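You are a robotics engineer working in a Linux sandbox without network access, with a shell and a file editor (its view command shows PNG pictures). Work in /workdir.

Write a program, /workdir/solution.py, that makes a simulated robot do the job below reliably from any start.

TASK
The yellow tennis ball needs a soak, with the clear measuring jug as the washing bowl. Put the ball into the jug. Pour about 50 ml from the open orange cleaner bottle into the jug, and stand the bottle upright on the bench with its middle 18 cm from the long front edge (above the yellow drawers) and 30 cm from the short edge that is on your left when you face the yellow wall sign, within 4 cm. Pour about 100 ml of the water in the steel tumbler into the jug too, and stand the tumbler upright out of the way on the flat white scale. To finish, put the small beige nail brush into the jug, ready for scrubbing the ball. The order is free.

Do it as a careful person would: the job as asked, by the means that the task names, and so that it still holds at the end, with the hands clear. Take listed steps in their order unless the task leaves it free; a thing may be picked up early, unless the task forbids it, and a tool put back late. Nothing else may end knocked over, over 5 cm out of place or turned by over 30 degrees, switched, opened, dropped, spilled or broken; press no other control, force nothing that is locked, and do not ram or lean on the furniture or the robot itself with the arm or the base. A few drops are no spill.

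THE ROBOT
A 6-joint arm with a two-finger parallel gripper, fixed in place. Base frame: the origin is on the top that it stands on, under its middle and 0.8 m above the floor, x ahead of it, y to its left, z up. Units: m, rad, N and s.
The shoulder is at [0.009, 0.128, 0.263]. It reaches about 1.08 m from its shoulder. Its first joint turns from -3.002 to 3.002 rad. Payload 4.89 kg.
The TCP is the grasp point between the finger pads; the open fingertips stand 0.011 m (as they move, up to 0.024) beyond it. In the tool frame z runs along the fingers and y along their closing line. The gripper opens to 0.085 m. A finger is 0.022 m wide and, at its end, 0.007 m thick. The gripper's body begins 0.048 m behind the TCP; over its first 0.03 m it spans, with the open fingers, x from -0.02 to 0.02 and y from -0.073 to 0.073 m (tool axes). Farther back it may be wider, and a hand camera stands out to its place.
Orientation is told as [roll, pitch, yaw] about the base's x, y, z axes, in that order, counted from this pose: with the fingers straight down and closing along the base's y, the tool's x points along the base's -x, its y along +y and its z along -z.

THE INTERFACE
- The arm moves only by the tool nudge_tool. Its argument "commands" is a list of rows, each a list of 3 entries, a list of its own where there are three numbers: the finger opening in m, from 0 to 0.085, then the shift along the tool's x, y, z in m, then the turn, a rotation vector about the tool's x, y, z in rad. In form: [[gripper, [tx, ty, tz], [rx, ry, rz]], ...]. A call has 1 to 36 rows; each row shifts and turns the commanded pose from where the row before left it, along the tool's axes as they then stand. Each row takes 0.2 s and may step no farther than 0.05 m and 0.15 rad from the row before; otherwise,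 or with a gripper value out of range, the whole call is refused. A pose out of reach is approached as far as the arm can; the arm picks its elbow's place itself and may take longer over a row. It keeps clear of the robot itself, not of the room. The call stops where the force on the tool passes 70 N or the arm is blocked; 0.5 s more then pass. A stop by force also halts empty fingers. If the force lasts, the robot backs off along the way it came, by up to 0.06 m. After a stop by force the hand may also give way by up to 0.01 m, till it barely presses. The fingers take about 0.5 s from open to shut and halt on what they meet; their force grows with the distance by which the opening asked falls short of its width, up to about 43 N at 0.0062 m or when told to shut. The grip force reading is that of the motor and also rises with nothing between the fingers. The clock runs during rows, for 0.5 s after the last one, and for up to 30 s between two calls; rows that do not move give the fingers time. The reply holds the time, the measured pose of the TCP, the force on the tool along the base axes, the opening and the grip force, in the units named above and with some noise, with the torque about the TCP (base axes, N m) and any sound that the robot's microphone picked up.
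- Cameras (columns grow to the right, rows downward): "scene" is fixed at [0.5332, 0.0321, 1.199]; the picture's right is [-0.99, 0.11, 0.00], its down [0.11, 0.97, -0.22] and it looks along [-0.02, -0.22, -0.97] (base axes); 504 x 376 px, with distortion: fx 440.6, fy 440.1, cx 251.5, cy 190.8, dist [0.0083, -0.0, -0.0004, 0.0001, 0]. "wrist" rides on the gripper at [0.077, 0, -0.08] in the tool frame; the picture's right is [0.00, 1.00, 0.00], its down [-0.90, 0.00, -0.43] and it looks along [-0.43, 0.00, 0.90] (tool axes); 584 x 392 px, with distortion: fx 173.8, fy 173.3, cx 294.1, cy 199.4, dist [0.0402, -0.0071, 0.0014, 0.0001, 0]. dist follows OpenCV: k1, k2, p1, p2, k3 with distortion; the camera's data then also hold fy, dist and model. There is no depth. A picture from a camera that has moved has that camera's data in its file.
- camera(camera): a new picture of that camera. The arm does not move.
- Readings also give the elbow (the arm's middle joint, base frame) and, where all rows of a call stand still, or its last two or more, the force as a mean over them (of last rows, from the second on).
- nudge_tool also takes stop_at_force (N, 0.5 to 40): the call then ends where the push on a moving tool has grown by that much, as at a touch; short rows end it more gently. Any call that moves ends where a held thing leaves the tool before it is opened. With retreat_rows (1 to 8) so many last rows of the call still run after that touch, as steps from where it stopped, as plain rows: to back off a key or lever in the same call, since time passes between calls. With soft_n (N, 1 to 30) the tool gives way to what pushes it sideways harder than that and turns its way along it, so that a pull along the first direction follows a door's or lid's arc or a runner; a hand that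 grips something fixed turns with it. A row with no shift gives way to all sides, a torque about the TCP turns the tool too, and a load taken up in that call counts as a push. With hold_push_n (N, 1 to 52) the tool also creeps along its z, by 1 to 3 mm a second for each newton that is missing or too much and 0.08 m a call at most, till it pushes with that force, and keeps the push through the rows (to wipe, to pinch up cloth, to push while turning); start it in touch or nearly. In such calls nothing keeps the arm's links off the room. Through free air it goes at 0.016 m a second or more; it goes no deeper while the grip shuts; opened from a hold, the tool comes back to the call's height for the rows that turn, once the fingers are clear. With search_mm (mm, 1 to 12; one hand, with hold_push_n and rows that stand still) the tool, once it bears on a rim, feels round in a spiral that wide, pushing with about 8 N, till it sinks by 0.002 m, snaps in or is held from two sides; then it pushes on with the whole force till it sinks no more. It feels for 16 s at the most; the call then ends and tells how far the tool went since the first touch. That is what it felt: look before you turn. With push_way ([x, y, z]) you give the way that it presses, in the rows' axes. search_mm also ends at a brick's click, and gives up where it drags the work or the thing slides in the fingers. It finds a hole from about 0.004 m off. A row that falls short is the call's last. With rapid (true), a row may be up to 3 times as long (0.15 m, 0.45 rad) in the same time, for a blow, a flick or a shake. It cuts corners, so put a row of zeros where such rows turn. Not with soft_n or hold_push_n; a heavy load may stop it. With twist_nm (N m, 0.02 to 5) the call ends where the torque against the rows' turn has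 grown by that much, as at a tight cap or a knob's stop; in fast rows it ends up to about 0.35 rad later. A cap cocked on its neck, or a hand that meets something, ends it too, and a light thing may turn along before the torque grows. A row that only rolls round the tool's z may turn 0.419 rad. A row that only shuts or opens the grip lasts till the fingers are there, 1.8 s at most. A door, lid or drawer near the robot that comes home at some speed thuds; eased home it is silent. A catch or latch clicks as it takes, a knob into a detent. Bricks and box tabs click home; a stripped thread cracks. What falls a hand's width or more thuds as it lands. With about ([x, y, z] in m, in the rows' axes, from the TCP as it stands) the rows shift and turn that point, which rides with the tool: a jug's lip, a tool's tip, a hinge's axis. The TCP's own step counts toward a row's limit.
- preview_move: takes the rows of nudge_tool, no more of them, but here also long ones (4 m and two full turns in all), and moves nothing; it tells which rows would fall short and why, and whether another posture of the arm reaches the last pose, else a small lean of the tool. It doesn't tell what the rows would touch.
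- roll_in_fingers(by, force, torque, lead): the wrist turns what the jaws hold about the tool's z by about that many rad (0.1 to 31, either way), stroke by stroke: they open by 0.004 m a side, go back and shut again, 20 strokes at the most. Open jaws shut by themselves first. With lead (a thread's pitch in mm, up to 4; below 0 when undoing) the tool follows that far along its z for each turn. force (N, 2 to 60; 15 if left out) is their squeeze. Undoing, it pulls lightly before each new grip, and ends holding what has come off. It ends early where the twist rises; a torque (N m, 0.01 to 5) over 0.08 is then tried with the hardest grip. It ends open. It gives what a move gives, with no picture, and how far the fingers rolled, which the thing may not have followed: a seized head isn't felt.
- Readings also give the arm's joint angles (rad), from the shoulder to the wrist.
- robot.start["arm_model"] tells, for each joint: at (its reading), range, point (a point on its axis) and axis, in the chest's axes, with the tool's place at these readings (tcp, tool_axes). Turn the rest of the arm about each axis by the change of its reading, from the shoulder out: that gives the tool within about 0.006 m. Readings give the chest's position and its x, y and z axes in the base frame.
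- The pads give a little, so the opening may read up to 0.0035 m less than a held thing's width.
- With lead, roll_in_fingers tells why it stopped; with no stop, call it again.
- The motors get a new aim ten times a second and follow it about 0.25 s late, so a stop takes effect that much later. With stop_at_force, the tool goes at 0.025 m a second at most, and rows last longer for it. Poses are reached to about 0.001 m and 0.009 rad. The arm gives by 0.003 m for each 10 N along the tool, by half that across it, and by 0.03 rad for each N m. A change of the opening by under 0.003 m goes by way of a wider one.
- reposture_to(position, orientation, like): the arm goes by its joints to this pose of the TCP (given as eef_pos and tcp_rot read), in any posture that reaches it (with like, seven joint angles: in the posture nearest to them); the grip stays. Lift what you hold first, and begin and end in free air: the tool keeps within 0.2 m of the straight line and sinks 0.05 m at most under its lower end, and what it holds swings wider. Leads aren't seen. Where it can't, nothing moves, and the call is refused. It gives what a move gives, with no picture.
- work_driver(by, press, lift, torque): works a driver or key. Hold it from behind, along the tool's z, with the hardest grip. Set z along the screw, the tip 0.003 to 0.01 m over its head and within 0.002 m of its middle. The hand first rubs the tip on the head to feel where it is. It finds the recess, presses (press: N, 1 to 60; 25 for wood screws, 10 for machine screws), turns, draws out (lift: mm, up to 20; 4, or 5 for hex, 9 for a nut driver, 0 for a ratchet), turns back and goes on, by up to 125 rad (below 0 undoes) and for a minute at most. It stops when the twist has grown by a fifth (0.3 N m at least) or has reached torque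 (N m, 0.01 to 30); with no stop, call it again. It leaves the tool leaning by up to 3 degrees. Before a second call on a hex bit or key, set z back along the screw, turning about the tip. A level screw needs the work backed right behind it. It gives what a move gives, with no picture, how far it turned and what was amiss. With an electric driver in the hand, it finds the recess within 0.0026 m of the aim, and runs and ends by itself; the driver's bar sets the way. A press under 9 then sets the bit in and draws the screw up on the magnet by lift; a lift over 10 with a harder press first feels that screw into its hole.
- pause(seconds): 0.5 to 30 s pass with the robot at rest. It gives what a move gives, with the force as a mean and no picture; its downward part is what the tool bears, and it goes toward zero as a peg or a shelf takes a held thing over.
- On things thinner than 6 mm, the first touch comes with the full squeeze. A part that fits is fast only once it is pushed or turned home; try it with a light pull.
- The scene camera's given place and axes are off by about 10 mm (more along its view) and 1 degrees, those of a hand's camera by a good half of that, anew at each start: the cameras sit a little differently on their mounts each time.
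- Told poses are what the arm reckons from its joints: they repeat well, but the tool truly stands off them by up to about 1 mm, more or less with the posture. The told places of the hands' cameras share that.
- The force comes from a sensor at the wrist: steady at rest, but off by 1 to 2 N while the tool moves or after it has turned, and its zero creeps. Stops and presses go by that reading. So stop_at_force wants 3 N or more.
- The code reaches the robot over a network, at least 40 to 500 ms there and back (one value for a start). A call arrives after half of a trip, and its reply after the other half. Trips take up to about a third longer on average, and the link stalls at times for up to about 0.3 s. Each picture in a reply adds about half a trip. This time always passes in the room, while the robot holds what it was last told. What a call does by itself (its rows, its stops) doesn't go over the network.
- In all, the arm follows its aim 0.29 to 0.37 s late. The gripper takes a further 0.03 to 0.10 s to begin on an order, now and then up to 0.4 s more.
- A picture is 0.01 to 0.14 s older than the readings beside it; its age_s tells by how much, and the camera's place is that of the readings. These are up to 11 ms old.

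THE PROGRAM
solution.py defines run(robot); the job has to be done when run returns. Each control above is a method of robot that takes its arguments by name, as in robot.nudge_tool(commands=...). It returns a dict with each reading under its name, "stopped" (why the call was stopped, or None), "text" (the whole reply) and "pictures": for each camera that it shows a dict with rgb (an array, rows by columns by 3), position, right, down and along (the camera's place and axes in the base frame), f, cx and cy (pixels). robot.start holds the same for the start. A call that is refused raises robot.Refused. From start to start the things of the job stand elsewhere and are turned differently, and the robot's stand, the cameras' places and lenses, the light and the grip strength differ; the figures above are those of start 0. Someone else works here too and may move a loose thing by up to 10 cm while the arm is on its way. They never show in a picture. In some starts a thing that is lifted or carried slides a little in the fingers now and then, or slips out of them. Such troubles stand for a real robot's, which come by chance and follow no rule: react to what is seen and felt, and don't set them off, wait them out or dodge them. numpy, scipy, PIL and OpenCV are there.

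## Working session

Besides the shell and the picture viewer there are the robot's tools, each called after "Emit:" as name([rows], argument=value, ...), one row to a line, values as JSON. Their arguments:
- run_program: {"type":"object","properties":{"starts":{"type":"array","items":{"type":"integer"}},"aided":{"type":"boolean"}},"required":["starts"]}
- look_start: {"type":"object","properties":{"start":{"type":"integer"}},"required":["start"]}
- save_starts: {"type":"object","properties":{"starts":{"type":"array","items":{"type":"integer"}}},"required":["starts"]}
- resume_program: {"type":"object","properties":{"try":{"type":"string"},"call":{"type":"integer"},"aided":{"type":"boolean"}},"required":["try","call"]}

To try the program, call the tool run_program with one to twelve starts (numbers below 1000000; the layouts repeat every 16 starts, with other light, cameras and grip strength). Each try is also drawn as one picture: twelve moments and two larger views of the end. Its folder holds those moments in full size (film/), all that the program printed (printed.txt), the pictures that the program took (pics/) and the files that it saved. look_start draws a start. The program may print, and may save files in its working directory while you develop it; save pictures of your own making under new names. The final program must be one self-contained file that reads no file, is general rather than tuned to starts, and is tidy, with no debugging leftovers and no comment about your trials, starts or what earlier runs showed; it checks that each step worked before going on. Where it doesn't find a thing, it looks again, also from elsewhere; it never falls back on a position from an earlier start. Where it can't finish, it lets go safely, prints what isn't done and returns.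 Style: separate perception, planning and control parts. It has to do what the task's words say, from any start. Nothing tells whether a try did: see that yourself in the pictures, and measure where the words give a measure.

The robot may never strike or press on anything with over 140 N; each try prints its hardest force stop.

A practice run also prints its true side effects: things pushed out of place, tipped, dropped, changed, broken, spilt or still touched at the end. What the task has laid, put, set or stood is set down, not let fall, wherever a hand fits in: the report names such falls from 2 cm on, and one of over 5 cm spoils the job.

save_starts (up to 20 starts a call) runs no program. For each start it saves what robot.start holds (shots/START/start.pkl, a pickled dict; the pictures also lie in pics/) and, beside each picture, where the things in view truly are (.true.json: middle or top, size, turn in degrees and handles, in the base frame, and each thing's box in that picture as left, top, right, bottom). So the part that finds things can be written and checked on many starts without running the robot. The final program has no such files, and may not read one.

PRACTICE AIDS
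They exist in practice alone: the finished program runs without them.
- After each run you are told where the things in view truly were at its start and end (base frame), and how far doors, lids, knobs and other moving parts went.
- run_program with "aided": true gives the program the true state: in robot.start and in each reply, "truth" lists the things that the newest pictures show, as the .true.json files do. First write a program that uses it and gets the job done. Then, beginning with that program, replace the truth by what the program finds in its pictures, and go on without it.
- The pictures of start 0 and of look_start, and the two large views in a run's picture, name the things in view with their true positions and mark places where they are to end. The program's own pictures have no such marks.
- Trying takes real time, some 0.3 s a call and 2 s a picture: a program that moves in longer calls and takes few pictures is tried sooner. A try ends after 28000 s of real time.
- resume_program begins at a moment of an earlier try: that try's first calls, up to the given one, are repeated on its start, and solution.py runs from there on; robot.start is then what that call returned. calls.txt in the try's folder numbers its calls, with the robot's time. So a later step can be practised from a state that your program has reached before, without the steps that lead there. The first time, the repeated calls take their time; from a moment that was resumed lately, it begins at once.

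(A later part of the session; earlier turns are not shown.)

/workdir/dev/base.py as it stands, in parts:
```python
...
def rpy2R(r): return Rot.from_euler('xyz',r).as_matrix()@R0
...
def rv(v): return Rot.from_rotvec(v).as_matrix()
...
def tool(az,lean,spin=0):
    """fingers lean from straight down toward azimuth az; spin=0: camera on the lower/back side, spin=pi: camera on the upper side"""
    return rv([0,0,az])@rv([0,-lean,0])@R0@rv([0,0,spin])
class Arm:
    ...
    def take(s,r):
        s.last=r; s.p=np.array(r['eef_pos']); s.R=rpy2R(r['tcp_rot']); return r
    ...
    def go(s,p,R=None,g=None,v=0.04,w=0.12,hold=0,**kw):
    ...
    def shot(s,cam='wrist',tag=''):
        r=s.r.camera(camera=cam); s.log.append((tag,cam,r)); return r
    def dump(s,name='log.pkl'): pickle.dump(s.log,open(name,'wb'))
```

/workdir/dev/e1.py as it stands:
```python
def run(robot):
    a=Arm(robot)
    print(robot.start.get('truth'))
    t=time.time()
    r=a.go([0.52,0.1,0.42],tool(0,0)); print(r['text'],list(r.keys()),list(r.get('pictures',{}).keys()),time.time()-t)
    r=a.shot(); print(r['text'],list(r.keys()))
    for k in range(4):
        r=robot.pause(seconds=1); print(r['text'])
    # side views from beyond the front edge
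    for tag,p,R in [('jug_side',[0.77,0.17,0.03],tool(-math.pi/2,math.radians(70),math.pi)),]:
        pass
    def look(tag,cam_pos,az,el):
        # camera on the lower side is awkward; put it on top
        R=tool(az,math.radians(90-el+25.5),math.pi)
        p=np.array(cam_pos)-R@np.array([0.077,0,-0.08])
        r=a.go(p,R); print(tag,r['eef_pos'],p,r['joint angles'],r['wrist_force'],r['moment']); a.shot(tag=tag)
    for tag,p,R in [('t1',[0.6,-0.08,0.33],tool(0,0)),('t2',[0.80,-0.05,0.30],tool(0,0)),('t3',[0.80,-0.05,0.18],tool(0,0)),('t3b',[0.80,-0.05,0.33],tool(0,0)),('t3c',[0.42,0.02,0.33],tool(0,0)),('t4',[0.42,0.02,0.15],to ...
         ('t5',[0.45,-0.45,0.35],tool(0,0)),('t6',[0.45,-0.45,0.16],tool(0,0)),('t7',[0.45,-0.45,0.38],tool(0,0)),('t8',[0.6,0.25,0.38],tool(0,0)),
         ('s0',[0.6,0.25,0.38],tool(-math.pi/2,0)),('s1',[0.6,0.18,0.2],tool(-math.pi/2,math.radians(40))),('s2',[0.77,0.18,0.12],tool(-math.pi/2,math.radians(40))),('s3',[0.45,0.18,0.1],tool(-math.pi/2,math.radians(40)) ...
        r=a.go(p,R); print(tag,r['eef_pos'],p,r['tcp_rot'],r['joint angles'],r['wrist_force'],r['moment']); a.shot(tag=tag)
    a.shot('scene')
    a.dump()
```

Emit:
run_program(starts=[0,16])

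```text
start 0: the program ran to its end; ended at 884 s after 211 calls; force stops 0; side effects: none; picture: runs/004_start0/film.png
truly, at the start (base frame, m): tennis ball middle [0.648, 0.029, 0.033], turned 97.0 degrees; measuring jug middle [0.77, -0.035, 0.073], turned 90.0 degrees; cleaner bottle middle [0.6, -0.08, 0.124], turned 90.0 degrees; cleaning bench top top [0.58, -0.24, 0.0], turned 90.0 degrees; steel tumbler middle [0.375, 0.022, 0.053], turned -170.0 degrees; kitchen scale pan top [0.4, -0.518, 0.018], turned -180.0 degrees; nail brush middle [0.505, -0.083, 0.017], turned 105.0 degrees
truly, at the end (base frame, m): tennis ball middle [0.648, 0.029, 0.033], turned 97.0 degrees; measuring jug middle [0.77, -0.035, 0.073], turned 90.0 degrees; cleaner bottle middle [0.6, -0.08, 0.124], turned 90.0 degrees; cleaning bench top top [0.58, -0.24, 0.0], turned 90.0 degrees; steel tumbler middle [0.375, 0.022, 0.053], turned -170.0 degrees; kitchen scale pan top [0.4, -0.518, 0.018], turned -180.0 degrees; nail brush middle [0.505, -0.083, 0.017], turned 105.0 degrees

start 16: the program ran to its end; ended at 839 s after 211 calls; force stops 0; side effects: none; picture: runs/004_start16/film.png
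truly, at the start (base frame, m): tennis ball middle [0.648, 0.029, 0.033], turned 97.0 degrees; measuring jug middle [0.77, -0.035, 0.073], turned 90.0 degrees; cleaner bottle middle [0.6, -0.08, 0.124], turned 90.0 degrees; cleaning bench top top [0.58, -0.24, 0.0], turned 90.0 degrees; steel tumbler middle [0.375, 0.022, 0.053], turned -170.0 degrees; kitchen scale pan top [0.4, -0.518, 0.018], turned -180.0 degrees; nail brush middle [0.505, -0.083, 0.017], turned 105.0 degrees; short five kilo dumbbell middle [0.52, -0.26, 0.073], turned -180.0 degrees; spray bottle trigger middle [0.72, -0.483, 0.225], turned to -0.0 degrees (shut 0.0, open 20.0); drawn wet wipe middle [0.743, -0.226, 0.013], its own corners [[0.76, -0.233, 0.0], [0.734, -0.197, 0.001], [0.758, -0.276, 0.002], [0.797, -0.239, 0.0]], 19% lying open
truly, at the end (base frame, m): tennis ball middle [0.648, 0.029, 0.033], turned 97.0 degrees; measuring jug middle [0.77, -0.035, 0.073], turned 90.0 degrees; cleaner bottle middle [0.6, -0.08, 0.124], turned 90.0 degrees; cleaning bench top top [0.58, -0.24, 0.0], turned 90.0 degrees; steel tumbler middle [0.375, 0.022, 0.053], turned -170.0 degrees; kitchen scale pan top [0.4, -0.518, 0.018], turned -180.0 degrees; nail brush middle [0.505, -0.083, 0.017], turned 105.0 degrees
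truly, parts that move: spray bottle trigger turns from 0 (shut) to 20 (open) degrees: -0 at the start, -0 to -0 on the way, -0 at the end
```

```bash
cd /workdir; cat > dev/plot.py <<'E'
import numpy as np, cv2
def plot(series,w=700,h=260,title='',xl=None,yl=None):
    """series: list of (x,y,colour,style)"""
    im=np.full((h,w,3),255,np.uint8)
    X=np.concatenate([np.asarray(s[0],float) for s in series]);Y=np.concatenate([np.asarray(s[1],float) for s in series])
    x0,x1=xl or (np.nanmin(X),np.nanmax(X)); y0,y1=yl or (np.nanmin(Y),np.nanmax(Y))
    if y1==y0: y1=y0+1
    fx=lambda x:int(50+(x-x0)/(x1-x0)*(w-60)); fy=lambda y:int(h-20-(y-y0)/(y1-y0)*(h-40))
    def ticks(a,b):
        s=10**np.floor(np.log10((b-a)/3)); s*= 1 if (b-a)/s<9 else 2 if (b-a)/s<18 else 5
        return np.arange(np.ceil(a/s)*s,b+1e-9,s)
    for t in ticks(x0,x1): cv2.line(im,(fx(t),20),(fx(t),h-20),(225,)*3); cv2.putText(im,'%g'%round(t,6),(fx(t)-10,h-5),0,0.38,(0,0,0))
    for t in ticks(y0,y1): cv2.line(im,(50,fy(t)),(w-10,fy(t)),(225,)*3); cv2.putText(im,'%g'%round(t,6),(2,fy(t)+4),0,0.38,(0,0,0))
    for x,y,c,st in series:
        pts=[(fx(a),fy(b)) for a,b in zip(x,y) if np.isfinite(b)]
        if '-' in st:
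            for p,q in zip(pts,pts[1:]): cv2.line(im,p,q,c,1,cv2.LINE_AA)
        if '.' in st:
            for p in pts: cv2.circle(im,p,2,c,-1)
    cv2.putText(im,title,(55,14),0,0.45,(0,0,0))
    return im
COL=[(0,0,220),(0,150,0),(220,0,0),(0,150,200),(180,0,180),(150,150,0),(0,0,0),(120,120,120)]
E
cat > tmp/p.py <<'E'
import sys; sys.path.insert(0,'dev')
from plot import *; import pickle
rows=[]
for s in (0,16):
    L=pickle.load(open(f'runs/004_start{s}/force.pkl','rb'))
    t=np.array([l[2] for l in L]);F=np.array([l[3] for l in L]);tag=np.array([l[0] for l in L])
    rows.append(plot([(t,F[:,i],COL[i],'.-') for i in range(3)],1400,420,f'start {s}'))
    for g in ('rest1','rest5','rest20'): print(s,g,np.std(np.diff(F[tag==g],axis=0),axis=0)/1.414)
cv2.imwrite('tmp/a.png',np.vstack(rows))
E
python3 tmp/p.py
```

```text
0 rest1 [0.0463875  0.05291183 0.06539198]
0 rest5 [0.06828903 0.1141688  0.13321047]
0 rest20 [0.12440528 0.08162115 0.24258972]
16 rest1 [0.0642086  0.06532557 0.06107848]
16 rest5 [0.15118363 0.13354826 0.14074254]
16 rest20 [0.11256921 0.1201514  0.16886862]
```

View /workdir/tmp/a.png

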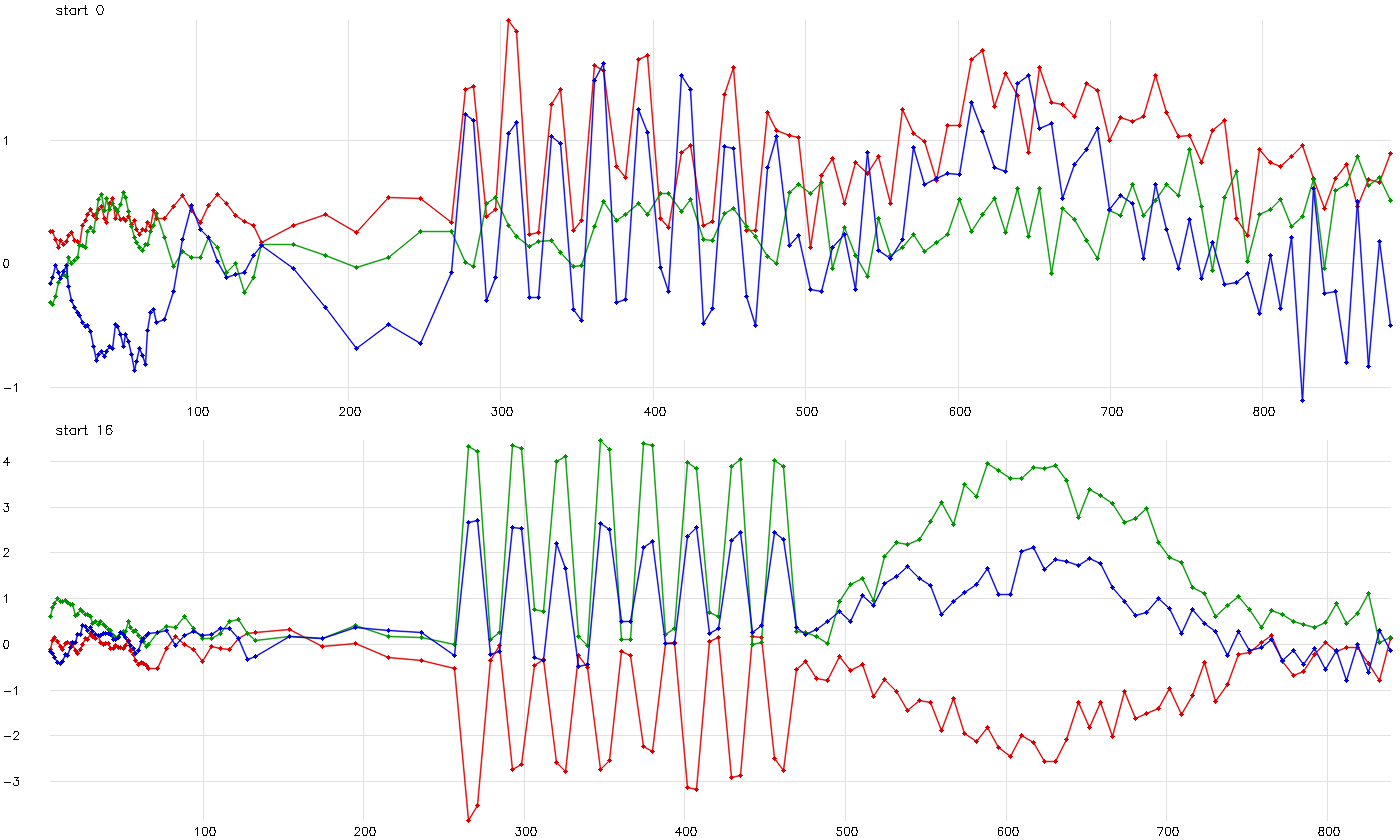

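```bash
cd /workdir; cat > dev/kin.py <<'E'
class Kin:
    def __init__(s,start):
        m=start['arm_model']; P=np.array(m['point'])+np.array(start['chest position']); A=np.array(m['axis'])
        n=A[1]; flat=lambda v: np.linalg.norm(v-n*(v@n))
        s.base=P[0]; s.l1=flat(P[3]-P[1]); s.l2=flat(P[4]-P[3]); s.d4=(P[5]-P[0])@n
        s.d5=abs((P[6]-P[5])@A[5]); s.d6=(np.array(m['tcp'])+np.array(start['chest position'])-P[5])@A[6]
    def ik(s,p,R,branch=1):
        tz=R[:,2]; W=np.array(p)-s.d6*tz-s.base; rho=np.hypot(W[0],W[1])
        q1=np.arctan2(W[1],W[0])-np.arcsin(min(1,s.d4/rho))
        u=np.array([np.cos(q1),np.sin(q1),0]); n=np.array([-u[1],u[0],0])
        q6=branch*np.arccos(np.clip(n@tz,-1,1)); b=-(tz-n*np.cos(q6))/np.sin(q6)
        phi=np.arctan2(b@u,b[2]); a=np.cos(phi)*u-np.sin(phi)*np.array([0,0,1.])
        W1=W-s.d5*a; r,z=W1@u,W1[2]; c=(r*r+z*z-s.l1**2-s.l2**2)/(2*s.l1*s.l2)
        if c>1: return None
        q4=np.arccos(c); q2=np.arctan2(r,z)-np.arctan2(s.l2*np.sin(q4),s.l1+s.l2*c)
        q7=np.arctan2(R[:,0]@np.cross(tz,-a),R[:,0]@-a)
        return np.array([q1,q2,0,q4,q2+q4-phi,q6,q7])
E
cat > tmp/p.py <<'E'
exec(open('dev/base.py').read()); exec(open('dev/kin.py').read())
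np.set_printoptions(precision=3,suppress=True)
for i in (0,1,5):
    s=pickle.load(open(f'shots/{i}/start.pkl','rb')); k=Kin(s); print(vars(k)); print(k.ik(s['eef_pos'],rpy2R(s['tcp_rot'])),s['joint angles'])
s=pickle.load(open(f'shots/0/start.pkl','rb')); k=Kin(s)
print(k.ik([0.4500,0.1797,0.1003],rpy2R([0.003,-0.698,-1.573])))
d=math.radians
for p,az,lean,sp in [([0.6,0.25,0.3],-90,60,180),([0.6,0.2,0.1],-90,65,180),([0.8,0.2,0.1],-90,65,180),([0.4,0.2,0.08],-90,65,180),([0.42,-0.08,0.3],0,45,180),([0.42,-0.08,0.3],0,45,0),([0.6,-0.08,0.17],-90,50,180),([0.6,-0.08,0.17],90,50,180)]:
    print(p,az,lean,sp,k.ik(p,tool(d(az),d(lean),d(sp))))
E
python3 tmp/p.py
cat > dev/e3.py <<'E'
def run(robot):
    a=Arm(robot); d=math.radians
    def at(tag,p,az,lean,sp,n=1):
        r=a.go(p,tool(d(az),d(lean),d(sp))); print(tag,r['eef_pos'],p,r['joint angles'])
        if n:
            robot.pause(seconds=0.5)
            for k in range(n): a.shot(tag=tag)
    at('c0',[0.55,0.0,0.40],0,0,0)
    at('c1',[0.75,-0.1,0.36],-60,0,0)
    at('b_wide',[0.48,-0.08,0.20],0,20,0,0) if False else None
    at('c2',[0.6,-0.2,0.38],0,10,0)
    at('x',[0.46,-0.08,0.36],0,30,0,0)
    at('bw',[0.46,-0.08,0.26],0,35,0,3)
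    at('x',[0.46,-0.08,0.36],0,30,0,0)
    at('c3',[0.6,0.0,0.38],70,0,0)
    at('c4',[0.65,0.0,0.36],90,15,0)
    at('x',[0.6,0.25,0.3],-90,30,180,1)
    at('bn',[0.6,0.14,0.12],-90,65,180,3)
    at('x',[0.6,0.2,0.12],-90,65,180,0)
    at('jug',[0.77,0.2,0.05],-90,65,180,0)
    at('jug',[0.77,0.13,0.04],-90,65,180,4)
    at('x',[0.77,0.2,0.05],-90,65,180,0)
    at('x',[0.4,0.2,0.05],-90,65,180,0)
    at('tum',[0.375,0.14,0.02],-90,65,180,3)
    at('x',[0.4,0.2,0.05],-90,65,180,0)
    at('x',[0.5,0.2,0.05],-90,65,180,0)
    at('br',[0.5,0.02,0.025],-90,65,180,3)
    at('x',[0.5,0.2,0.1],-90,65,180,0)
    at('x',[0.5,0.2,0.35],-90,30,180,0)
    at('x',[0.77,0.0,0.35],-90,30,180,0)
    at('jtop',[0.77,-0.02,0.17],-90,25,180,4)
    at('x',[0.77,0.0,0.35],-90,30,180,0)
    a.shot('scene')
    a.dump()
E
cat dev/base.py dev/e3.py > solution.py
```

```text
{'base': array([0.06 , 0.   , 0.263]), 'l1': np.float64(0.4249955357716112), 'l2': np.float64(0.39194864232344256), 'd4': np.float64(0.13400336000000002), 'd5': np.float64(0.09997502999999999), 'd6': np.float64(0.2420315300000001)}
[0.378 0.124 0.    1.406 1.529 1.568 0.378] [0.379, 0.124, 0.0, 1.405, 1.529, 1.569, 0.379]
{'base': array([0.06 , 0.   , 0.263]), 'l1': np.float64(0.42509158132723407), 'l2': np.float64(0.3920562457671077), 'd4': np.float64(0.13397265), 'd5': np.float64(0.09993148999999997), 'd6': np.float64(0.24196667)}
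[-0.342 -0.2    0.     1.869  1.667  1.571 -0.342] [-0.34, -0.201, 0.0, 1.869, 1.667, 1.573, -0.342]
{'base': array([ 0.06 , -0.   ,  0.263]), 'l1': np.float64(0.4250374780122664), 'l2': np.float64(0.3919981827776176), 'd4': np.float64(0.13404121999999993), 'd5': np.float64(0.10000645000000001), 'd6': np.float64(0.24213158999999998)}
[0.374 0.098 0.    1.402 1.5   1.571 0.374] [0.375, 0.098, 0.0, 1.403, 1.501, 1.571, 0.374]
[0.447 0.45  0.    2.104 2.208 2.19  2.13 ]
[0.6, 0.25, 0.3] -90 60 180 [ 0.515  0.623  0.     1.266  1.182  2.424 -0.724]
[0.6, 0.2, 0.1] -90 65 180 [ 0.463  0.845  0.     1.5    1.581  2.516 -0.702]
[0.8, 0.2, 0.1] -90 65 180 [ 0.357  1.212  0.     0.752  1.321  2.585 -0.847]
[0.4, 0.2, 0.08] -90 65 180 [ 0.639  0.663  0.     1.944  1.7    2.386 -0.517]
[0.42, -0.08, 0.3] 0 45 180 [-1.113 -0.808  0.     2.707  2.315  0.884  2.18 ]
[0.42, -0.08, 0.3] 0 45 0 [-1.113 -0.808  0.     2.707  2.315  0.884 -0.962]
[0.6, -0.08, 0.17] -90 50 180 [-0.053  0.499  0.     2.014  2.577  2.442 -1.654]
[0.6, -0.08, 0.17] 90 50 180 [-0.681  0.503  0.     1.76   1.619  0.934  0.67 ]
```

Emit:
run_program(starts=[0], aided=true)

```text
start 0: the program ran to its end; ended at 76 s after 63 calls; force stops 0; side effects: none; picture: runs/005_start0/film.png
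truly, at the start (base frame, m): tennis ball middle [0.648, 0.029, 0.033], turned 97.0 degrees; measuring jug middle [0.77, -0.035, 0.073], turned 90.0 degrees; cleaner bottle middle [0.6, -0.08, 0.124], turned 90.0 degrees; cleaning bench top top [0.58, -0.24, 0.0], turned 90.0 degrees; steel tumbler middle [0.375, 0.022, 0.053], turned -170.0 degrees; kitchen scale pan top [0.4, -0.518, 0.018], turned -180.0 degrees; nail brush middle [0.505, -0.083, 0.017], turned 105.0 degrees
truly, at the end (base frame, m): tennis ball middle [0.648, 0.029, 0.033], turned 97.0 degrees; measuring jug middle [0.77, -0.035, 0.073], turned 90.0 degrees; cleaner bottle middle [0.6, -0.08, 0.124], turned 90.0 degrees; cleaning bench top top [0.58, -0.24, 0.0], turned 90.0 degrees; steel tumbler middle [0.375, 0.022, 0.053], turned -170.0 degrees; kitchen scale pan top [0.4, -0.518, 0.018], turned -180.0 degrees; nail brush middle [0.505, -0.083, 0.017], turned 105.0 degrees; drawn wet wipe middle [0.743, -0.226, 0.013], its own corners [[0.76, -0.233, 0.0], [0.733, -0.197, 0.001], [0.758, -0.276, 0.002], [0.797, -0.239, 0.0]], 19% lying open
truly, parts that move: spray bottle trigger turns from 0 (shut) to 20 (open) degrees: -0 at the start, -0 to -0 on the way, -0 at the end; middle bench drawer slides from 0 (shut) to 360 (open) mm: 0 at the start, 0 to 0 on the way, 0 at the end; kitchen scale tare button slides from 0 (shut) to 2 (open) mm: -0 at the start, -0 to -0 on the way, -0 at the end; left bench drawer slides from 0 (shut) to 360 (open) mm: 0 at the start, 0 to 0 on the way, 0 at the end; right bench drawer slides from 0 (shut) to 360 (open) mm: 0 at the start, 0 to 0 on the way, 0 at the end
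c0 [0.5502, 0.0001, 0.4003] [0.55, 0.0, 0.4] [-0.279, -0.042, 0.0, 1.728, 1.684, 1.567, -0.278]
c1 [0.7503, -0.1006, 0.36] [0.75, -0.1, 0.36] [-0.339, 0.473, 0.0, 1.197, 1.674, 1.571, 0.71]
c2 [0.5993, -0.1998, 0.3809] [0.6, -0.2, 0.38] [-0.632, 0.087, 0.0, 1.693, 1.922, 1.473, -0.627]
x [0.4603, -0.0805, 0.3599] [0.46, -0.08, 0.36] [-0.763, -0.527, 0.0, 2.354, 2.224, 1.216, -0.688]
bw [0.46, -0.0796, 0.2605] [0.46, -0.08, 0.26] [-0.808, -0.391, 0.0, 2.623, 2.684, 1.145, -0.71]
x [0.4603, -0.08, 0.3602] [0.46, -0.08, 0.36] [-0.759, -0.527, 0.0, 2.354, 2.225, 1.22, -0.688]
c3 [0.5996, 0.0003, 0.3796] [0.6, 0.0, 0.38] [-0.253, 0.086, 0.0, 1.651, 1.735, 1.564, -1.475]
c4 [0.6499, -0.0005, 0.3601] [0.65, 0.0, 0.36] [-0.333, 0.222, 0.0, 1.539, 1.674, 1.326, -1.916]
x [0.5997, 0.2503, 0.3003] [0.6, 0.25, 0.3] [0.398, 0.415, 0.0, 1.47, 1.662, 2.054, -1.115]
bn [0.6002, 0.14, 0.1196] [0.6, 0.14, 0.12] [0.379, 0.754, 0.0, 1.644, 1.731, 2.567, -0.824]
x [0.5994, 0.1997, 0.1191] [0.6, 0.2, 0.12] [0.464, 0.815, 0.0, 1.499, 1.543, 2.52, -0.696]
jug [0.7699, 0.2003, 0.0505] [0.77, 0.2, 0.05] [0.37, 1.206, 0.0, 0.901, 1.452, 2.574, -0.833]
jug [0.7705, 0.1309, 0.0399] [0.77, 0.13, 0.04] [0.288, 1.15, 0.0, 1.091, 1.689, 2.627, -0.958]
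x [0.7699, 0.1992, 0.0504] [0.77, 0.2, 0.05] [0.368, 1.208, 0.0, 0.899, 1.447, 2.574, -0.827]
x [0.3997, 0.1998, 0.0492] [0.4, 0.2, 0.05] [0.639, 0.73, 0.0, 1.943, 1.766, 2.384, -0.517]
tum [0.375, 0.1402, 0.0205] [0.375, 0.14, 0.02] [0.569, 0.742, 0.0, 2.128, 2.021, 2.442, -0.59]
x [0.4003, 0.1998, 0.0495] [0.4, 0.2, 0.05] [0.639, 0.731, 0.0, 1.937, 1.756, 2.388, -0.513]
x [0.5005, 0.2, 0.0494] [0.5, 0.2, 0.05] [0.538, 0.819, 0.0, 1.738, 1.726, 2.456, -0.623]
br [0.5001, 0.0203, 0.026] [0.5, 0.02, 0.025] [0.229, 0.815, 0.0, 2.115, 2.484, 2.655, -1.07]
x [0.4999, 0.2, 0.0995] [0.5, 0.2, 0.1] [0.539, 0.724, 0.0, 1.744, 1.628, 2.464, -0.609]
x [0.5012, 0.198, 0.3497] [0.5, 0.2, 0.35] [0.375, 0.124, 0.0, 1.716, 1.627, 2.049, -1.147]
x [0.7701, -0.0006, 0.3499] [0.77, 0.0, 0.35] [-0.021, 0.55, 0.0, 1.189, 1.745, 2.089, -1.592]
jtop [0.7721, -0.0201, 0.1708] [0.77, -0.02, 0.17] [-0.073, 0.684, 0.0, 1.442, 2.171, 2.007, -1.651]
x [0.7698, 0.0003, 0.3497] [0.77, 0.0, 0.35] [-0.017, 0.548, 0.0, 1.197, 1.756, 2.094, -1.592]
```

```bash
cd /workdir; cat > dev/cam.py <<'E'
import cv2
from scipy.optimize import least_squares
class View:
    def __init__(s,pic,fix=None):
        s.rgb=np.asarray(pic['rgb']); s.p0=np.array(pic['position'],float)
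        A=np.array([pic['right'],pic['down'],pic['along']],float).T; u,_,vt=np.linalg.svd(A); s.A0=u@vt
        s.f=np.array([pic['f'],pic.get('fy',pic['f'])]); s.c=np.array([pic['cx'],pic['cy']]); s.dist=np.array(pic.get('dist',np.zeros(5)),float)
        s.set(np.zeros(6) if fix is None else fix)
    def set(s,fix):
        s.p=s.p0+s.A0@fix[:3]; s.A=s.A0@rv(fix[3:6]); return s
    def project(s,P):
        q=(np.asarray(P,float)-s.p)@s.A; z=np.maximum(q[...,2],1e-3); x,y=q[...,0]/z,q[...,1]/z
        r2=np.minimum(x*x+y*y,6); k1,k2,p1,p2,k3=s.dist; k=1+r2*(k1+r2*(k2+r2*k3))
        return np.stack([x*k+2*p1*x*y+p2*(r2+2*x*x),y*k+p1*(r2+2*y*y)+2*p2*x*y],-1)*s.f+s.c
    def norm(s,uv):
        t=(np.asarray(uv,float)-s.c)/s.f; x,y=t[...,0].copy(),t[...,1].copy(); k1,k2,p1,p2,k3=s.dist
        for _ in range(8):
            r2=x*x+y*y; k=1+r2*(k1+r2*(k2+r2*k3))
            x,y=(t[...,0]-2*p1*x*y-p2*(r2+2*x*x))/k,(t[...,1]-p1*(r2+2*y*y)-2*p2*x*y)/k
        return np.stack([x,y,np.ones_like(x)],-1)
    def rays(s,uv):
        d=s.norm(uv)@s.A.T; return d/np.linalg.norm(d,axis=-1,keepdims=True)
    def hit(s,uv,z=0.):
        d=s.rays(uv); return s.p+d*((z-s.p[2])/d[...,2])[...,None]
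    def sample(s,P,img=None):
        uv=s.project(P).astype(np.float32)
        return cv2.remap(s.rgb if img is None else img,uv[...,0],uv[...,1],cv2.INTER_CUBIC)
def loadlog(f,fix=None,cam='wrist'):
    out={}
    for tag,c,r in pickle.load(open(f,'rb')):
        if c==cam: out.setdefault(tag,[]).append(r['pictures'][c])
    return out
def avg(pics):
    p=dict(pics[0]); p['rgb']=np.mean([q['rgb'] for q in pics],0).astype(np.float32); return p
E
cat > tmp/p.py <<'E'
exec(open('dev/base.py').read()); exec(open('dev/cam.py').read())
np.set_printoptions(precision=4,suppress=True)
# ball based calibration with the truth
V=[]
for f in ('runs/003_start0/log.pkl','runs/005_start0/log.pkl'):
    for tag,c,r in pickle.load(open(f,'rb')):
        if c=='wrist': V.append((tag,View(r['pictures'][c])))
B=np.array([0.648,0.029,0.033]); obs=[]
for tag,v in V:
    uv=v.project(B); 
    if not(20<uv[0]<564 and 20<uv[1]<372): continue
    d=B-v.p; D=np.linalg.norm(d); d/=D; e1=np.cross(d,[0.3,1,0.1]); e1/=np.linalg.norm(e1); e2=np.cross(d,e1)
    th=np.linspace(0,2*np.pi,60,endpoint=False); rr=np.linspace(0.015,0.055,81)
    P=B+(np.cos(th)[:,None,None]*e1+np.sin(th)[:,None,None]*e2)*rr[None,:,None]
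    f=v.rgb.astype(np.float32); y=(f[...,1]-f[...,2])*((f[...,1]>f[...,0]*0.93))
    S=v.sample(P,y.astype(np.float32)); pts=[]
    for i in range(60):
        k=np.argmin(np.gradient(S[i]))
        if S[i][max(0,k-10)]>40 and 5<k<75: pts.append(v.project(P[i,k]))
    if len(pts)>30: obs.append((v,np.array(pts)))
print(len(obs))
def res(x):
    o=[]
    for v,pts in obs:
        v.set(x[:6]); d=v.rays(pts); b=B+np.r_[x[7:9],0]-v.p; o.append((np.linalg.norm(np.cross(d,b),axis=1)-x[6])/np.linalg.norm(b)*174)
    return np.concatenate(o)
r=least_squares(res,np.r_[np.zeros(6),0.033,0,0],loss='cauchy',f_scale=0.5,x_scale=0.01); print(r.x,np.median(np.abs(r.fun)))
fix=r.x[:6]; np.save('tmp/fix0.npy',fix)
L=loadlog('runs/005_start0/log.pkl')
def side(tag,c,w,h,res=0.0005,z0=-0.01,ax=None,gain=1):
    v=View(avg(L[tag]),fix); d=np.array(c)-v.p[:2]; d/=np.linalg.norm(d); ax=np.array([d[1],-d[0]]) if ax is None else np.array(ax)
    s=np.arange(-w,w,res); z=np.arange(h,z0,-res); S,Z=np.meshgrid(s,z)
    P=np.stack([c[0]+S*ax[0],c[1]+S*ax[1],Z],-1); im=np.clip(v.sample(P)*gain,0,255).astype(np.uint8).copy()
    for t in np.arange(0,h,0.02): y=int((h-t)/res); cv2.line(im,(0,y),(12,y),(255,0,0)); cv2.putText(im,'%d'%round(t*1000),(14,y+4),0,0.4,(255,255,0))
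    for t in np.arange(-0.08,0.081,0.01): x=int((t+w)/res); cv2.line(im,(x,0),(x,10 if abs(t)>1e-6 else 25),(255,0,0))
    print(tag,v.p)
    return im
from PIL import Image
ims=[side('bw',[0.6,-0.08],0.07,0.27,0.0004,gain=1.4),side('bn',[0.6,-0.08],0.06,0.27,0.0004,gain=1.4),side('jug',[0.77,-0.05],0.09,0.27,0.0004,gain=1.6),side('tum',[0.375,0.022],0.055,0.27,0.0004,gain=1.6)]
Image.fromarray(np.hstack(ims)).save('tmp/a.png')
ims=[np.clip(avg(L[t])['rgb']*1.4,0,255).astype(np.uint8) for t in ('br','jtop')]
Image.fromarray(np.hstack([i[20:300,130:460] for i in ims])).resize((1650,700),Image.LANCZOS).save('tmp/b.png')
E
python3 tmp/p.py
```

```text
29
[ 0.0028 -0.0001 -0.0009  0.0034  0.0168 -0.0128  0.0322 -0.0004 -0.0003] 0.3196354810595293
bw [ 0.3502 -0.0777  0.2802]
bn [0.598  0.1793 0.2225]
jug [0.7677 0.1713 0.1419]
tum [0.372  0.1799 0.1231]
```

View /workdir/tmp/a.png

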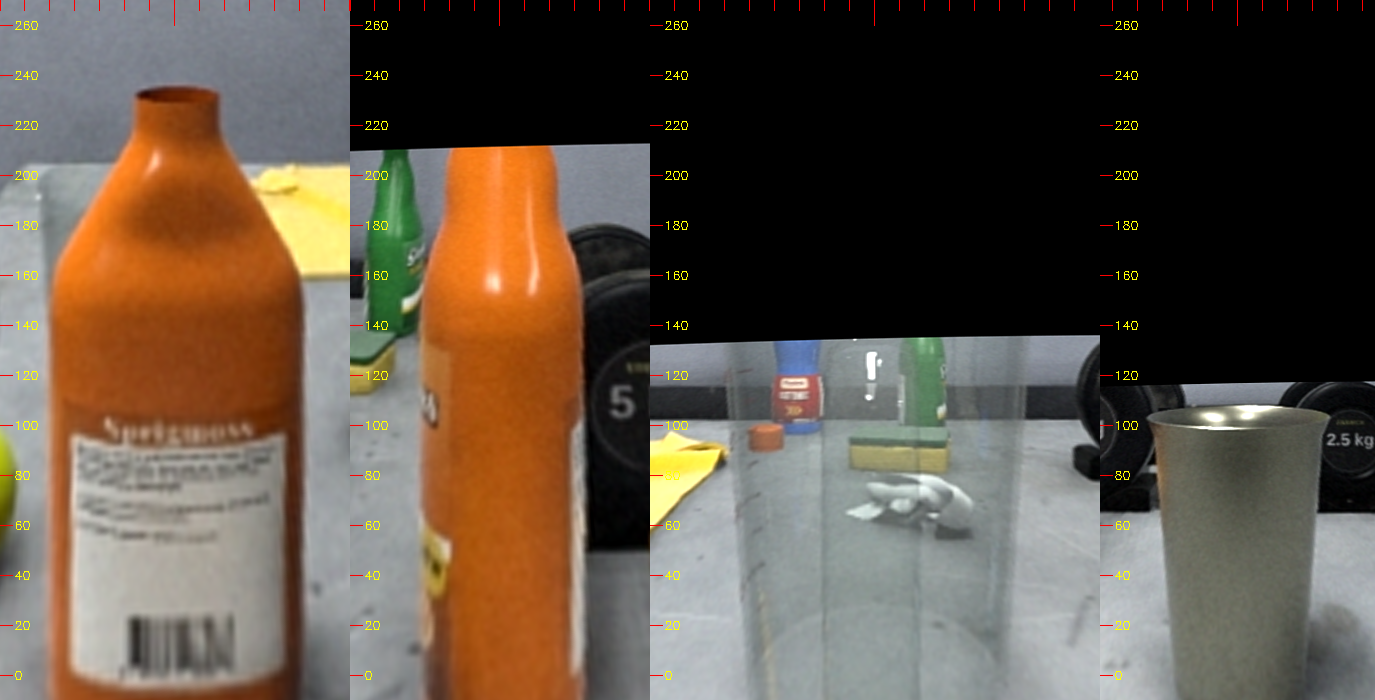

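View /workdir/tmp/b.png

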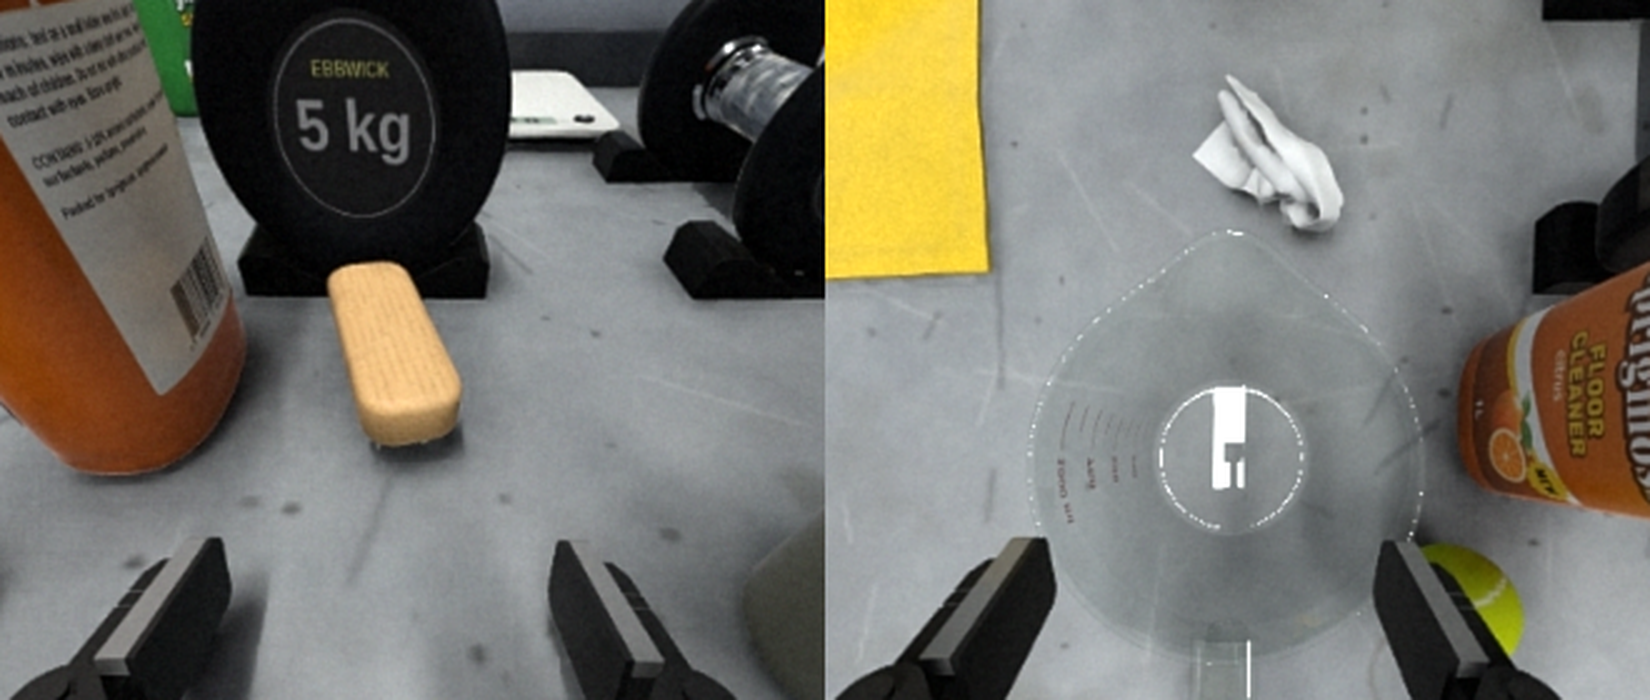

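```bash
cd /workdir; cat > dev/e4.py <<'E'
def run(robot):
    a=Arm(robot); d=math.radians
    def show(tag,r=None):
        r=a.last; print(tag,{k:r[k] for k in r if k in('time','eef_pos','wrist_force','mean force','moment','gripper_width','stopped','joint angles')}, [l for l in r['text'].split('\n') if l.split(':')[0] not in r], [k for k in r if 'sound' in k or 'hear' in k])
    T=np.array([0.375,0.022,0.075]); R=tool(d(-90),d(35),d(180))
    a.go([0.42,0.1,0.35],tool(d(-90),d(20),d(180)))
    a.go(T-R[:,2]*0.12,R); a.shot(tag='pre')
    a.go(T,R,v=0.02); a.shot(tag='at'); show('at')
    a.go(T,R,g=0.0,hold=4); a.shot(tag='grip'); show('grip')
    a.go(T+[0,0,0.17],R,v=0.02,hold=3); a.shot(tag='lift'); show('lift')
    print([t for t in a.log[-1][2]['truth'] if 'tumbler' in t['name']])
    def weigh(tag):
        S=np.array([0.4,-0.518,0.018+0.075]); Rs=tool(d(-60),d(35),d(180))
        a.go([0.40,-0.05,0.27],R,v=0.025,w=0.05)
        a.go(S+[0,0,0.17],Rs,v=0.025,w=0.05)
        a.go(S+[0,0,0.01],Rs,v=0.02)
        a.go(S-[0,0,0.01],Rs,v=0.002,stop_at_force=3); show('down')
        a.go(a.p,Rs,g=0.085,hold=4); p=a.p.copy()
        a.shot(tag=tag+'_open')
        a.go(p-Rs[:,2]*0.07,Rs,v=0.02)
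        a.go(p+[0,0.14,0.13],tool(d(-60),d(15),d(180)),v=0.02,hold=4); a.shot(tag=tag); a.shot('scene',tag=tag)
        a.go(p-Rs[:,2]*0.07,Rs,v=0.02); a.go(S,Rs,v=0.02); a.go(S,Rs,g=0,hold=4)
        a.go(S+[0,0,0.17],Rs,v=0.02); a.go([0.40,-0.05,0.27],R,v=0.025,w=0.05)
    weigh('w0')
    a.go([0.5,0.12,0.27],R,v=0.025); a.go([0.77,0.12,0.27],R,v=0.025)
    lip=R.T@np.array([0,-0.036,0.031])
    def pose(th,z):
        Rp=rv([d(th),0,0])@R; return np.array([0.77,-0.035,z])-Rp@lip,Rp
    a.go(*pose(0,0.27),v=0.02); a.go(*pose(25,0.25),v=0.02,w=0.04)
    for th,z in [(35,0.23),(40,0.22),(45,0.21),(50,0.2),(55,0.19),(60,0.18),(64,0.18),(68,0.18)]:
        a.go(*pose(th,z),v=0.01,w=0.02); show(th); a.shot(tag='p%d'%th); a.take(robot.pause(seconds=2)); show(th); a.shot(tag='q%d'%th)
    a.shot('scene',tag='pour')
    a.go(*pose(45,0.21),v=0.02,w=0.05);a.go(*pose(0,0.27),v=0.02,w=0.05); a.shot(tag='after')
    a.go([0.77,0.12,0.27],R,v=0.025);a.go([0.5,0.12,0.27],R,v=0.025)
    weigh('w1')
    a.dump()
E
cat dev/base.py dev/e4.py > solution.py
```

```text
(no output)
```

Emit:
run_program(starts=[0], aided=true)

```text
start 0: the program ran to its end; ended at 148 s after 85 calls; force stops 0; side effects: steel tumbler was dropped, not set down; picture: runs/006_start0/film.png
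truly, at the start (base frame, m): tennis ball middle [0.648, 0.029, 0.033], turned 97.0 degrees; measuring jug middle [0.77, -0.035, 0.073], turned 90.0 degrees; cleaner bottle middle [0.6, -0.08, 0.124], turned 90.0 degrees; cleaning bench top top [0.58, -0.24, 0.0], turned 90.0 degrees; steel tumbler middle [0.375, 0.022, 0.053], turned -170.0 degrees; kitchen scale pan top [0.4, -0.518, 0.018], turned -180.0 degrees; nail brush middle [0.505, -0.083, 0.017], turned 105.0 degrees
truly, at the end (base frame, m): tennis ball middle [0.648, 0.029, 0.033], turned 97.0 degrees; measuring jug middle [0.77, -0.035, 0.073], turned 90.0 degrees; cleaner bottle middle [0.6, -0.08, 0.124], turned 90.0 degrees; cleaning bench top top [0.58, -0.24, 0.0], turned 90.0 degrees; steel tumbler middle [0.349, 0.024, 0.053], turned -170.0 degrees; kitchen scale pan top [0.4, -0.518, 0.018], turned -180.0 degrees; nail brush middle [0.505, -0.083, 0.017], turned 105.0 degrees; short five kilo dumbbell middle [0.52, -0.26, 0.073], turned -180.0 degrees; short two and a half kilo dumbbell middle [0.28, -0.26, 0.059], turned -180.0 degrees; kitchen scale tare button middle [0.345, -0.414, 0.019], slid to -0.0 (shut 0.0, open 0.002)
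truly, parts that move: right bench drawer slides from 0 (shut) to 360 (open) mm: 0 at the start, 0 to 0 on the way, 0 at the end; middle bench drawer slides from 0 (shut) to 360 (open) mm: 0 at the start, 0 to 0 on the way, 0 at the end; bench wipes pack lid turns from 0 (shut) to 150 (open) degrees: -0 at the start, -0 to -0 on the way, -0 at the end; kitchen scale tare button slides from 0 (shut) to 2 (open) mm: -0 at the start, -0 to -0 on the way, -0 at the end; spray bottle trigger turns from 0 (shut) to 20 (open) degrees: -0 at the start, -0 to -0 on the way, -0 at the end; dial turns from 0 (shut) to 355 (open) degrees: 0 at the start, 0 to 0 on the way, 0 at the end; left bench drawer slides from 0 (shut) to 360 (open) mm: 0 at the start, 0 to 0 on the way, 0 at the end
.0, 1.391, 1.929, 1.321, -1.838]} [] []
50 {'stopped': None, 'time': 80.8, 'eef_pos': [0.7697, 0.0119, 0.207], 'wrist_force': [1.7, -1.0, 0.5], 'mean force': [1.57, -0.92, 0.58], 'moment': [0.16, 0.13, 0.1], 'gripper_width': 0.0, 'joint angles': [-0.26, 0.609, 0.0, 1.391, 1.929, 1.321, -1.838]} [] []
55 {'stopped': None, 'time': 83.1, 'eef_pos': [0.7701, 0.0111, 0.2015], 'wrist_force': [1.6, -1.2, 0.4], 'moment': [0.17, 0.1, 0.11], 'gripper_width': 0.0, 'joint angles': [-0.288, 0.62, 0.0, 1.4, 1.922, 1.239, -1.874]} [] []
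55 {'stopped': None, 'time': 86.3, 'eef_pos': [0.7701, 0.0112, 0.2016], 'wrist_force': [2.1, -0.8, 1.0], 'mean force': [1.84, -1.0, 0.65], 'moment': [0.11, 0.16, 0.13], 'gripper_width': 0.0, 'joint angles': [-0.288, 0.62, 0.0, 1.4, 1.922, 1.239, -1.876]} [] []
60 {'stopped': None, 'time': 88.6, 'eef_pos': [0.7704, 0.0094, 0.1961], 'wrist_force': [1.5, -1.5, 1.2], 'moment': [0.17, 0.07, 0.12], 'gripper_width': 0.0, 'joint angles': [-0.318, 0.642, 0.0, 1.386, 1.876, 1.157, -1.92]} [] []
60 {'stopped': None, 'time': 91.8, 'eef_pos': [0.7703, 0.0094, 0.196], 'wrist_force': [1.5, -1.3, 1.1], 'mean force': [1.44, -1.22, 1.03], 'moment': [0.14, 0.07, 0.12], 'gripper_width': 0.0, 'joint angles': [-0.318, 0.642, 0.0, 1.386, 1.876, 1.159, -1.918]} [] []
64 {'stopped': None, 'time': 94.0, 'eef_pos': [0.7695, 0.0088, 0.1982], 'wrist_force': [1.8, -0.9, 0.4], 'moment': [0.14, 0.09, 0.16], 'gripper_width': 0.0, 'joint angles': [-0.34, 0.646, 0.0, 1.388, 1.852, 1.094, -1.957]} [] []
64 {'stopped': None, 'time': 97.2, 'eef_pos': [0.7695, 0.0087, 0.1981], 'wrist_force': [1.4, -1.2, 0.4], 'mean force': [1.56, -1.24, 0.36], 'moment': [0.17, 0.04, 0.14], 'gripper_width': 0.0, 'joint angles': [-0.34, 0.646, 0.0, 1.388, 1.852, 1.094, -1.955]} [] []
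68 {'stopped': None, 'time': 99.4, 'eef_pos': [0.7706, 0.0072, 0.202], 'wrist_force': [1.2, -1.0, 0.4], 'moment': [0.14, -0.01, 0.11], 'gripper_width': 0.0, 'joint angles': [-0.36, 0.656, 0.0, 1.37, 1.803, 1.038, -1.991]} [] []
68 {'stopped': None, 'time': 102.6, 'eef_pos': [0.7706, 0.0072, 0.2021], 'wrist_force': [1.5, -0.9, 0.3], 'mean force': [1.31, -1.02, 0.18], 'moment': [0.14, 0.03, 0.13], 'gripper_width': 0.0, 'joint angles': [-0.36, 0.656, 0.0, 1.37, 1.803, 1.038, -1.991]} [] []
down {'stopped': None, 'time': 131.6, 'eef_pos': [0.407, -0.4215, 0.222], 'wrist_force': [-0.3, 0.4, -0.2], 'moment': [-0.06, -0.06, 0.01], 'gripper_width': 0.0, 'joint angles': [-1.107, 0.192, 0.0, 2.32, 3.122, 1.625, -3.06]} [] []
```

```bash
cd /workdir; head -12 runs/006_start0/printed.txt | cut -c1-330; cat > dev/sheet.py <<'E'
import sys,pickle,numpy as np,cv2
from PIL import Image
def sheet(run,tags,cols=3,scale=1.0,crop=None,gain=1.0,out='/workdir/tmp/a.png'):
    L=pickle.load(open(f'/workdir/runs/{run}/log.pkl','rb')); ims=[]
    for t in tags:
        cam='scene' if t.startswith('S:') else 'wrist'; t=t.replace('S:','')
        P=[r['pictures'][c]['rgb'] for tag,c,r in L if tag==t and c==cam]
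        im=np.clip(np.mean(P,0)*gain,0,255).astype(np.uint8)
        if crop and cam=='wrist': im=im[crop[1]:crop[3],crop[0]:crop[2]]
        im=cv2.resize(im,None,fx=scale,fy=scale,interpolation=cv2.INTER_CUBIC); cv2.putText(im,t,(4,14),0,0.5,(255,255,0)); ims.append(im)
    h=max(i.shape[0] for i in ims); w=max(i.shape[1] for i in ims)
    W=np.zeros((h*((len(ims)+cols-1)//cols),w*cols,3),np.uint8)
    for k,i in enumerate(ims): W[(k//cols)*h:(k//cols)*h+i.shape[0],(k%cols)*w:(k%cols)*w+i.shape[1]]=i
    Image.fromarray(W).save(out)
E
cd dev; python3 -c "
from sheet import *
sheet('006_start0',['pre','at','grip','lift'],2,1.0,gain=1.4)"
```

```text
at {'stopped': None, 'time': 8.3, 'eef_pos': [0.3756, 0.0217, 0.0749], 'wrist_force': [-1.0, -0.6, -1.8], 'moment': [-0.25, -0.02, 0.14], 'gripper_width': 0.0853, 'joint angles': [0.08, 0.349, 0.0, 2.58, 2.869, 2.176, -1.47]} [] []
grip {'stopped': None, 'time': 10.7, 'eef_pos': [0.3755, 0.0221, 0.0755], 'wrist_force': [-0.5, -0.4, 2.1], 'mean force': [-0.53, -0.12, 2.05], 'moment': [-0.27, 0.12, 0.03], 'gripper_width': 0.0685, 'joint angles': [0.086, 0.349, 0.0, 2.585, 2.883, 2.182, -1.475]} [] []
STOP stopped in row 12: the held thing left the tool; the commanded pose is now the measured one
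lift {'stopped': 'stopped in row 12: the held thing left the tool; the commanded pose is now the measured one', 'time': 14.1, 'eef_pos': [0.3741, 0.0228, 0.2434], 'wrist_force': [-0.4, 0.0, -1.8], 'mean force': [-1.35, -0.4, -1.23], 'moment': [-0.3, 0.07, 0.06], 'gripper_width': 0.0, 'joint angles': [0.086, -0.215, 0.0, 2.416, 2
[{'name': 'steel tumbler', 'centre': [0.349, 0.024, 0.053], 'size': [0.072, 0.07, 0.106], 'yaw': -170.0, 'tilt': 0, 'foot_top_z': [0.0, 0.106]}]
down {'stopped': None, 'time': 29.6, 'eef_pos': [0.4086, -0.422, 0.2207], 'wrist_force': [0.0, 0.1, -0.2], 'moment': [-0.03, 0.01, 0.01], 'gripper_width': 0.0, 'joint angles': [-1.101, 0.201, 0.0, 2.316, 3.126, 1.628, -3.061]} [] []
35 {'stopped': None, 'time': 60.8, 'eef_pos': [0.7698, 0.0123, 0.2249], 'wrist_force': [1.3, -0.7, 0.9], 'moment': [0.14, 0.11, 0.02], 'gripper_width': 0.0, 'joint angles': [-0.173, 0.585, 0.0, 1.381, 1.967, 1.573, -1.745]} [] []
35 {'stopped': None, 'time': 64.1, 'eef_pos': [0.7698, 0.0123, 0.2248], 'wrist_force': [1.1, -1.0, 0.6], 'mean force': [1.16, -0.88, 0.57], 'moment': [0.16, 0.08, 0.02], 'gripper_width': 0.0, 'joint angles': [-0.173, 0.585, 0.0, 1.381, 1.969, 1.573, -1.745]} [] []
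40 {'stopped': None, 'time': 66.5, 'eef_pos': [0.7697, 0.0119, 0.2193], 'wrist_force': [1.4, -0.7, 0.6], 'moment': [0.12, 0.11, 0.05], 'gripper_width': 0.0, 'joint angles': [-0.201, 0.593, 0.0, 1.379, 1.95, 1.489, -1.772]} [] []
40 {'stopped': None, 'time': 69.7, 'eef_pos': [0.7699, 0.0119, 0.2194], 'wrist_force': [1.2, -0.4, 0.9], 'mean force': [1.41, -0.62, 0.89], 'moment': [0.08, 0.09, 0.04], 'gripper_width': 0.0, 'joint angles': [-0.201, 0.593, 0.0, 1.379, 1.95, 1.489, -1.772]} [] []
45 {'stopped': None, 'time': 72.1, 'eef_pos': [0.7702, 0.0131, 0.2137], 'wrist_force': [2.0, -0.6, -0.3], 'moment': [0.12, 0.19, 0.06], 'gripper_width': 0.0, 'joint angles': [-0.232, 0.595, 0.0, 1.393, 1.953, 1.395, -1.805]} [] []
45 {'stopped': None, 'time': 75.2, 'eef_pos': [0.7702, 0.0132, 0.2139], 'wrist_force': [1.7, -0.5, -0.2], 'mean force': [1.6, -0.45, -0.18], 'moment': [0.11, 0.15, 0.06], 'gripper_width': 0.0, 'joint angles': [-0.232, 0.595, 0.0, 1.393, 1.953, 1.395, -1.805]} [] []
```

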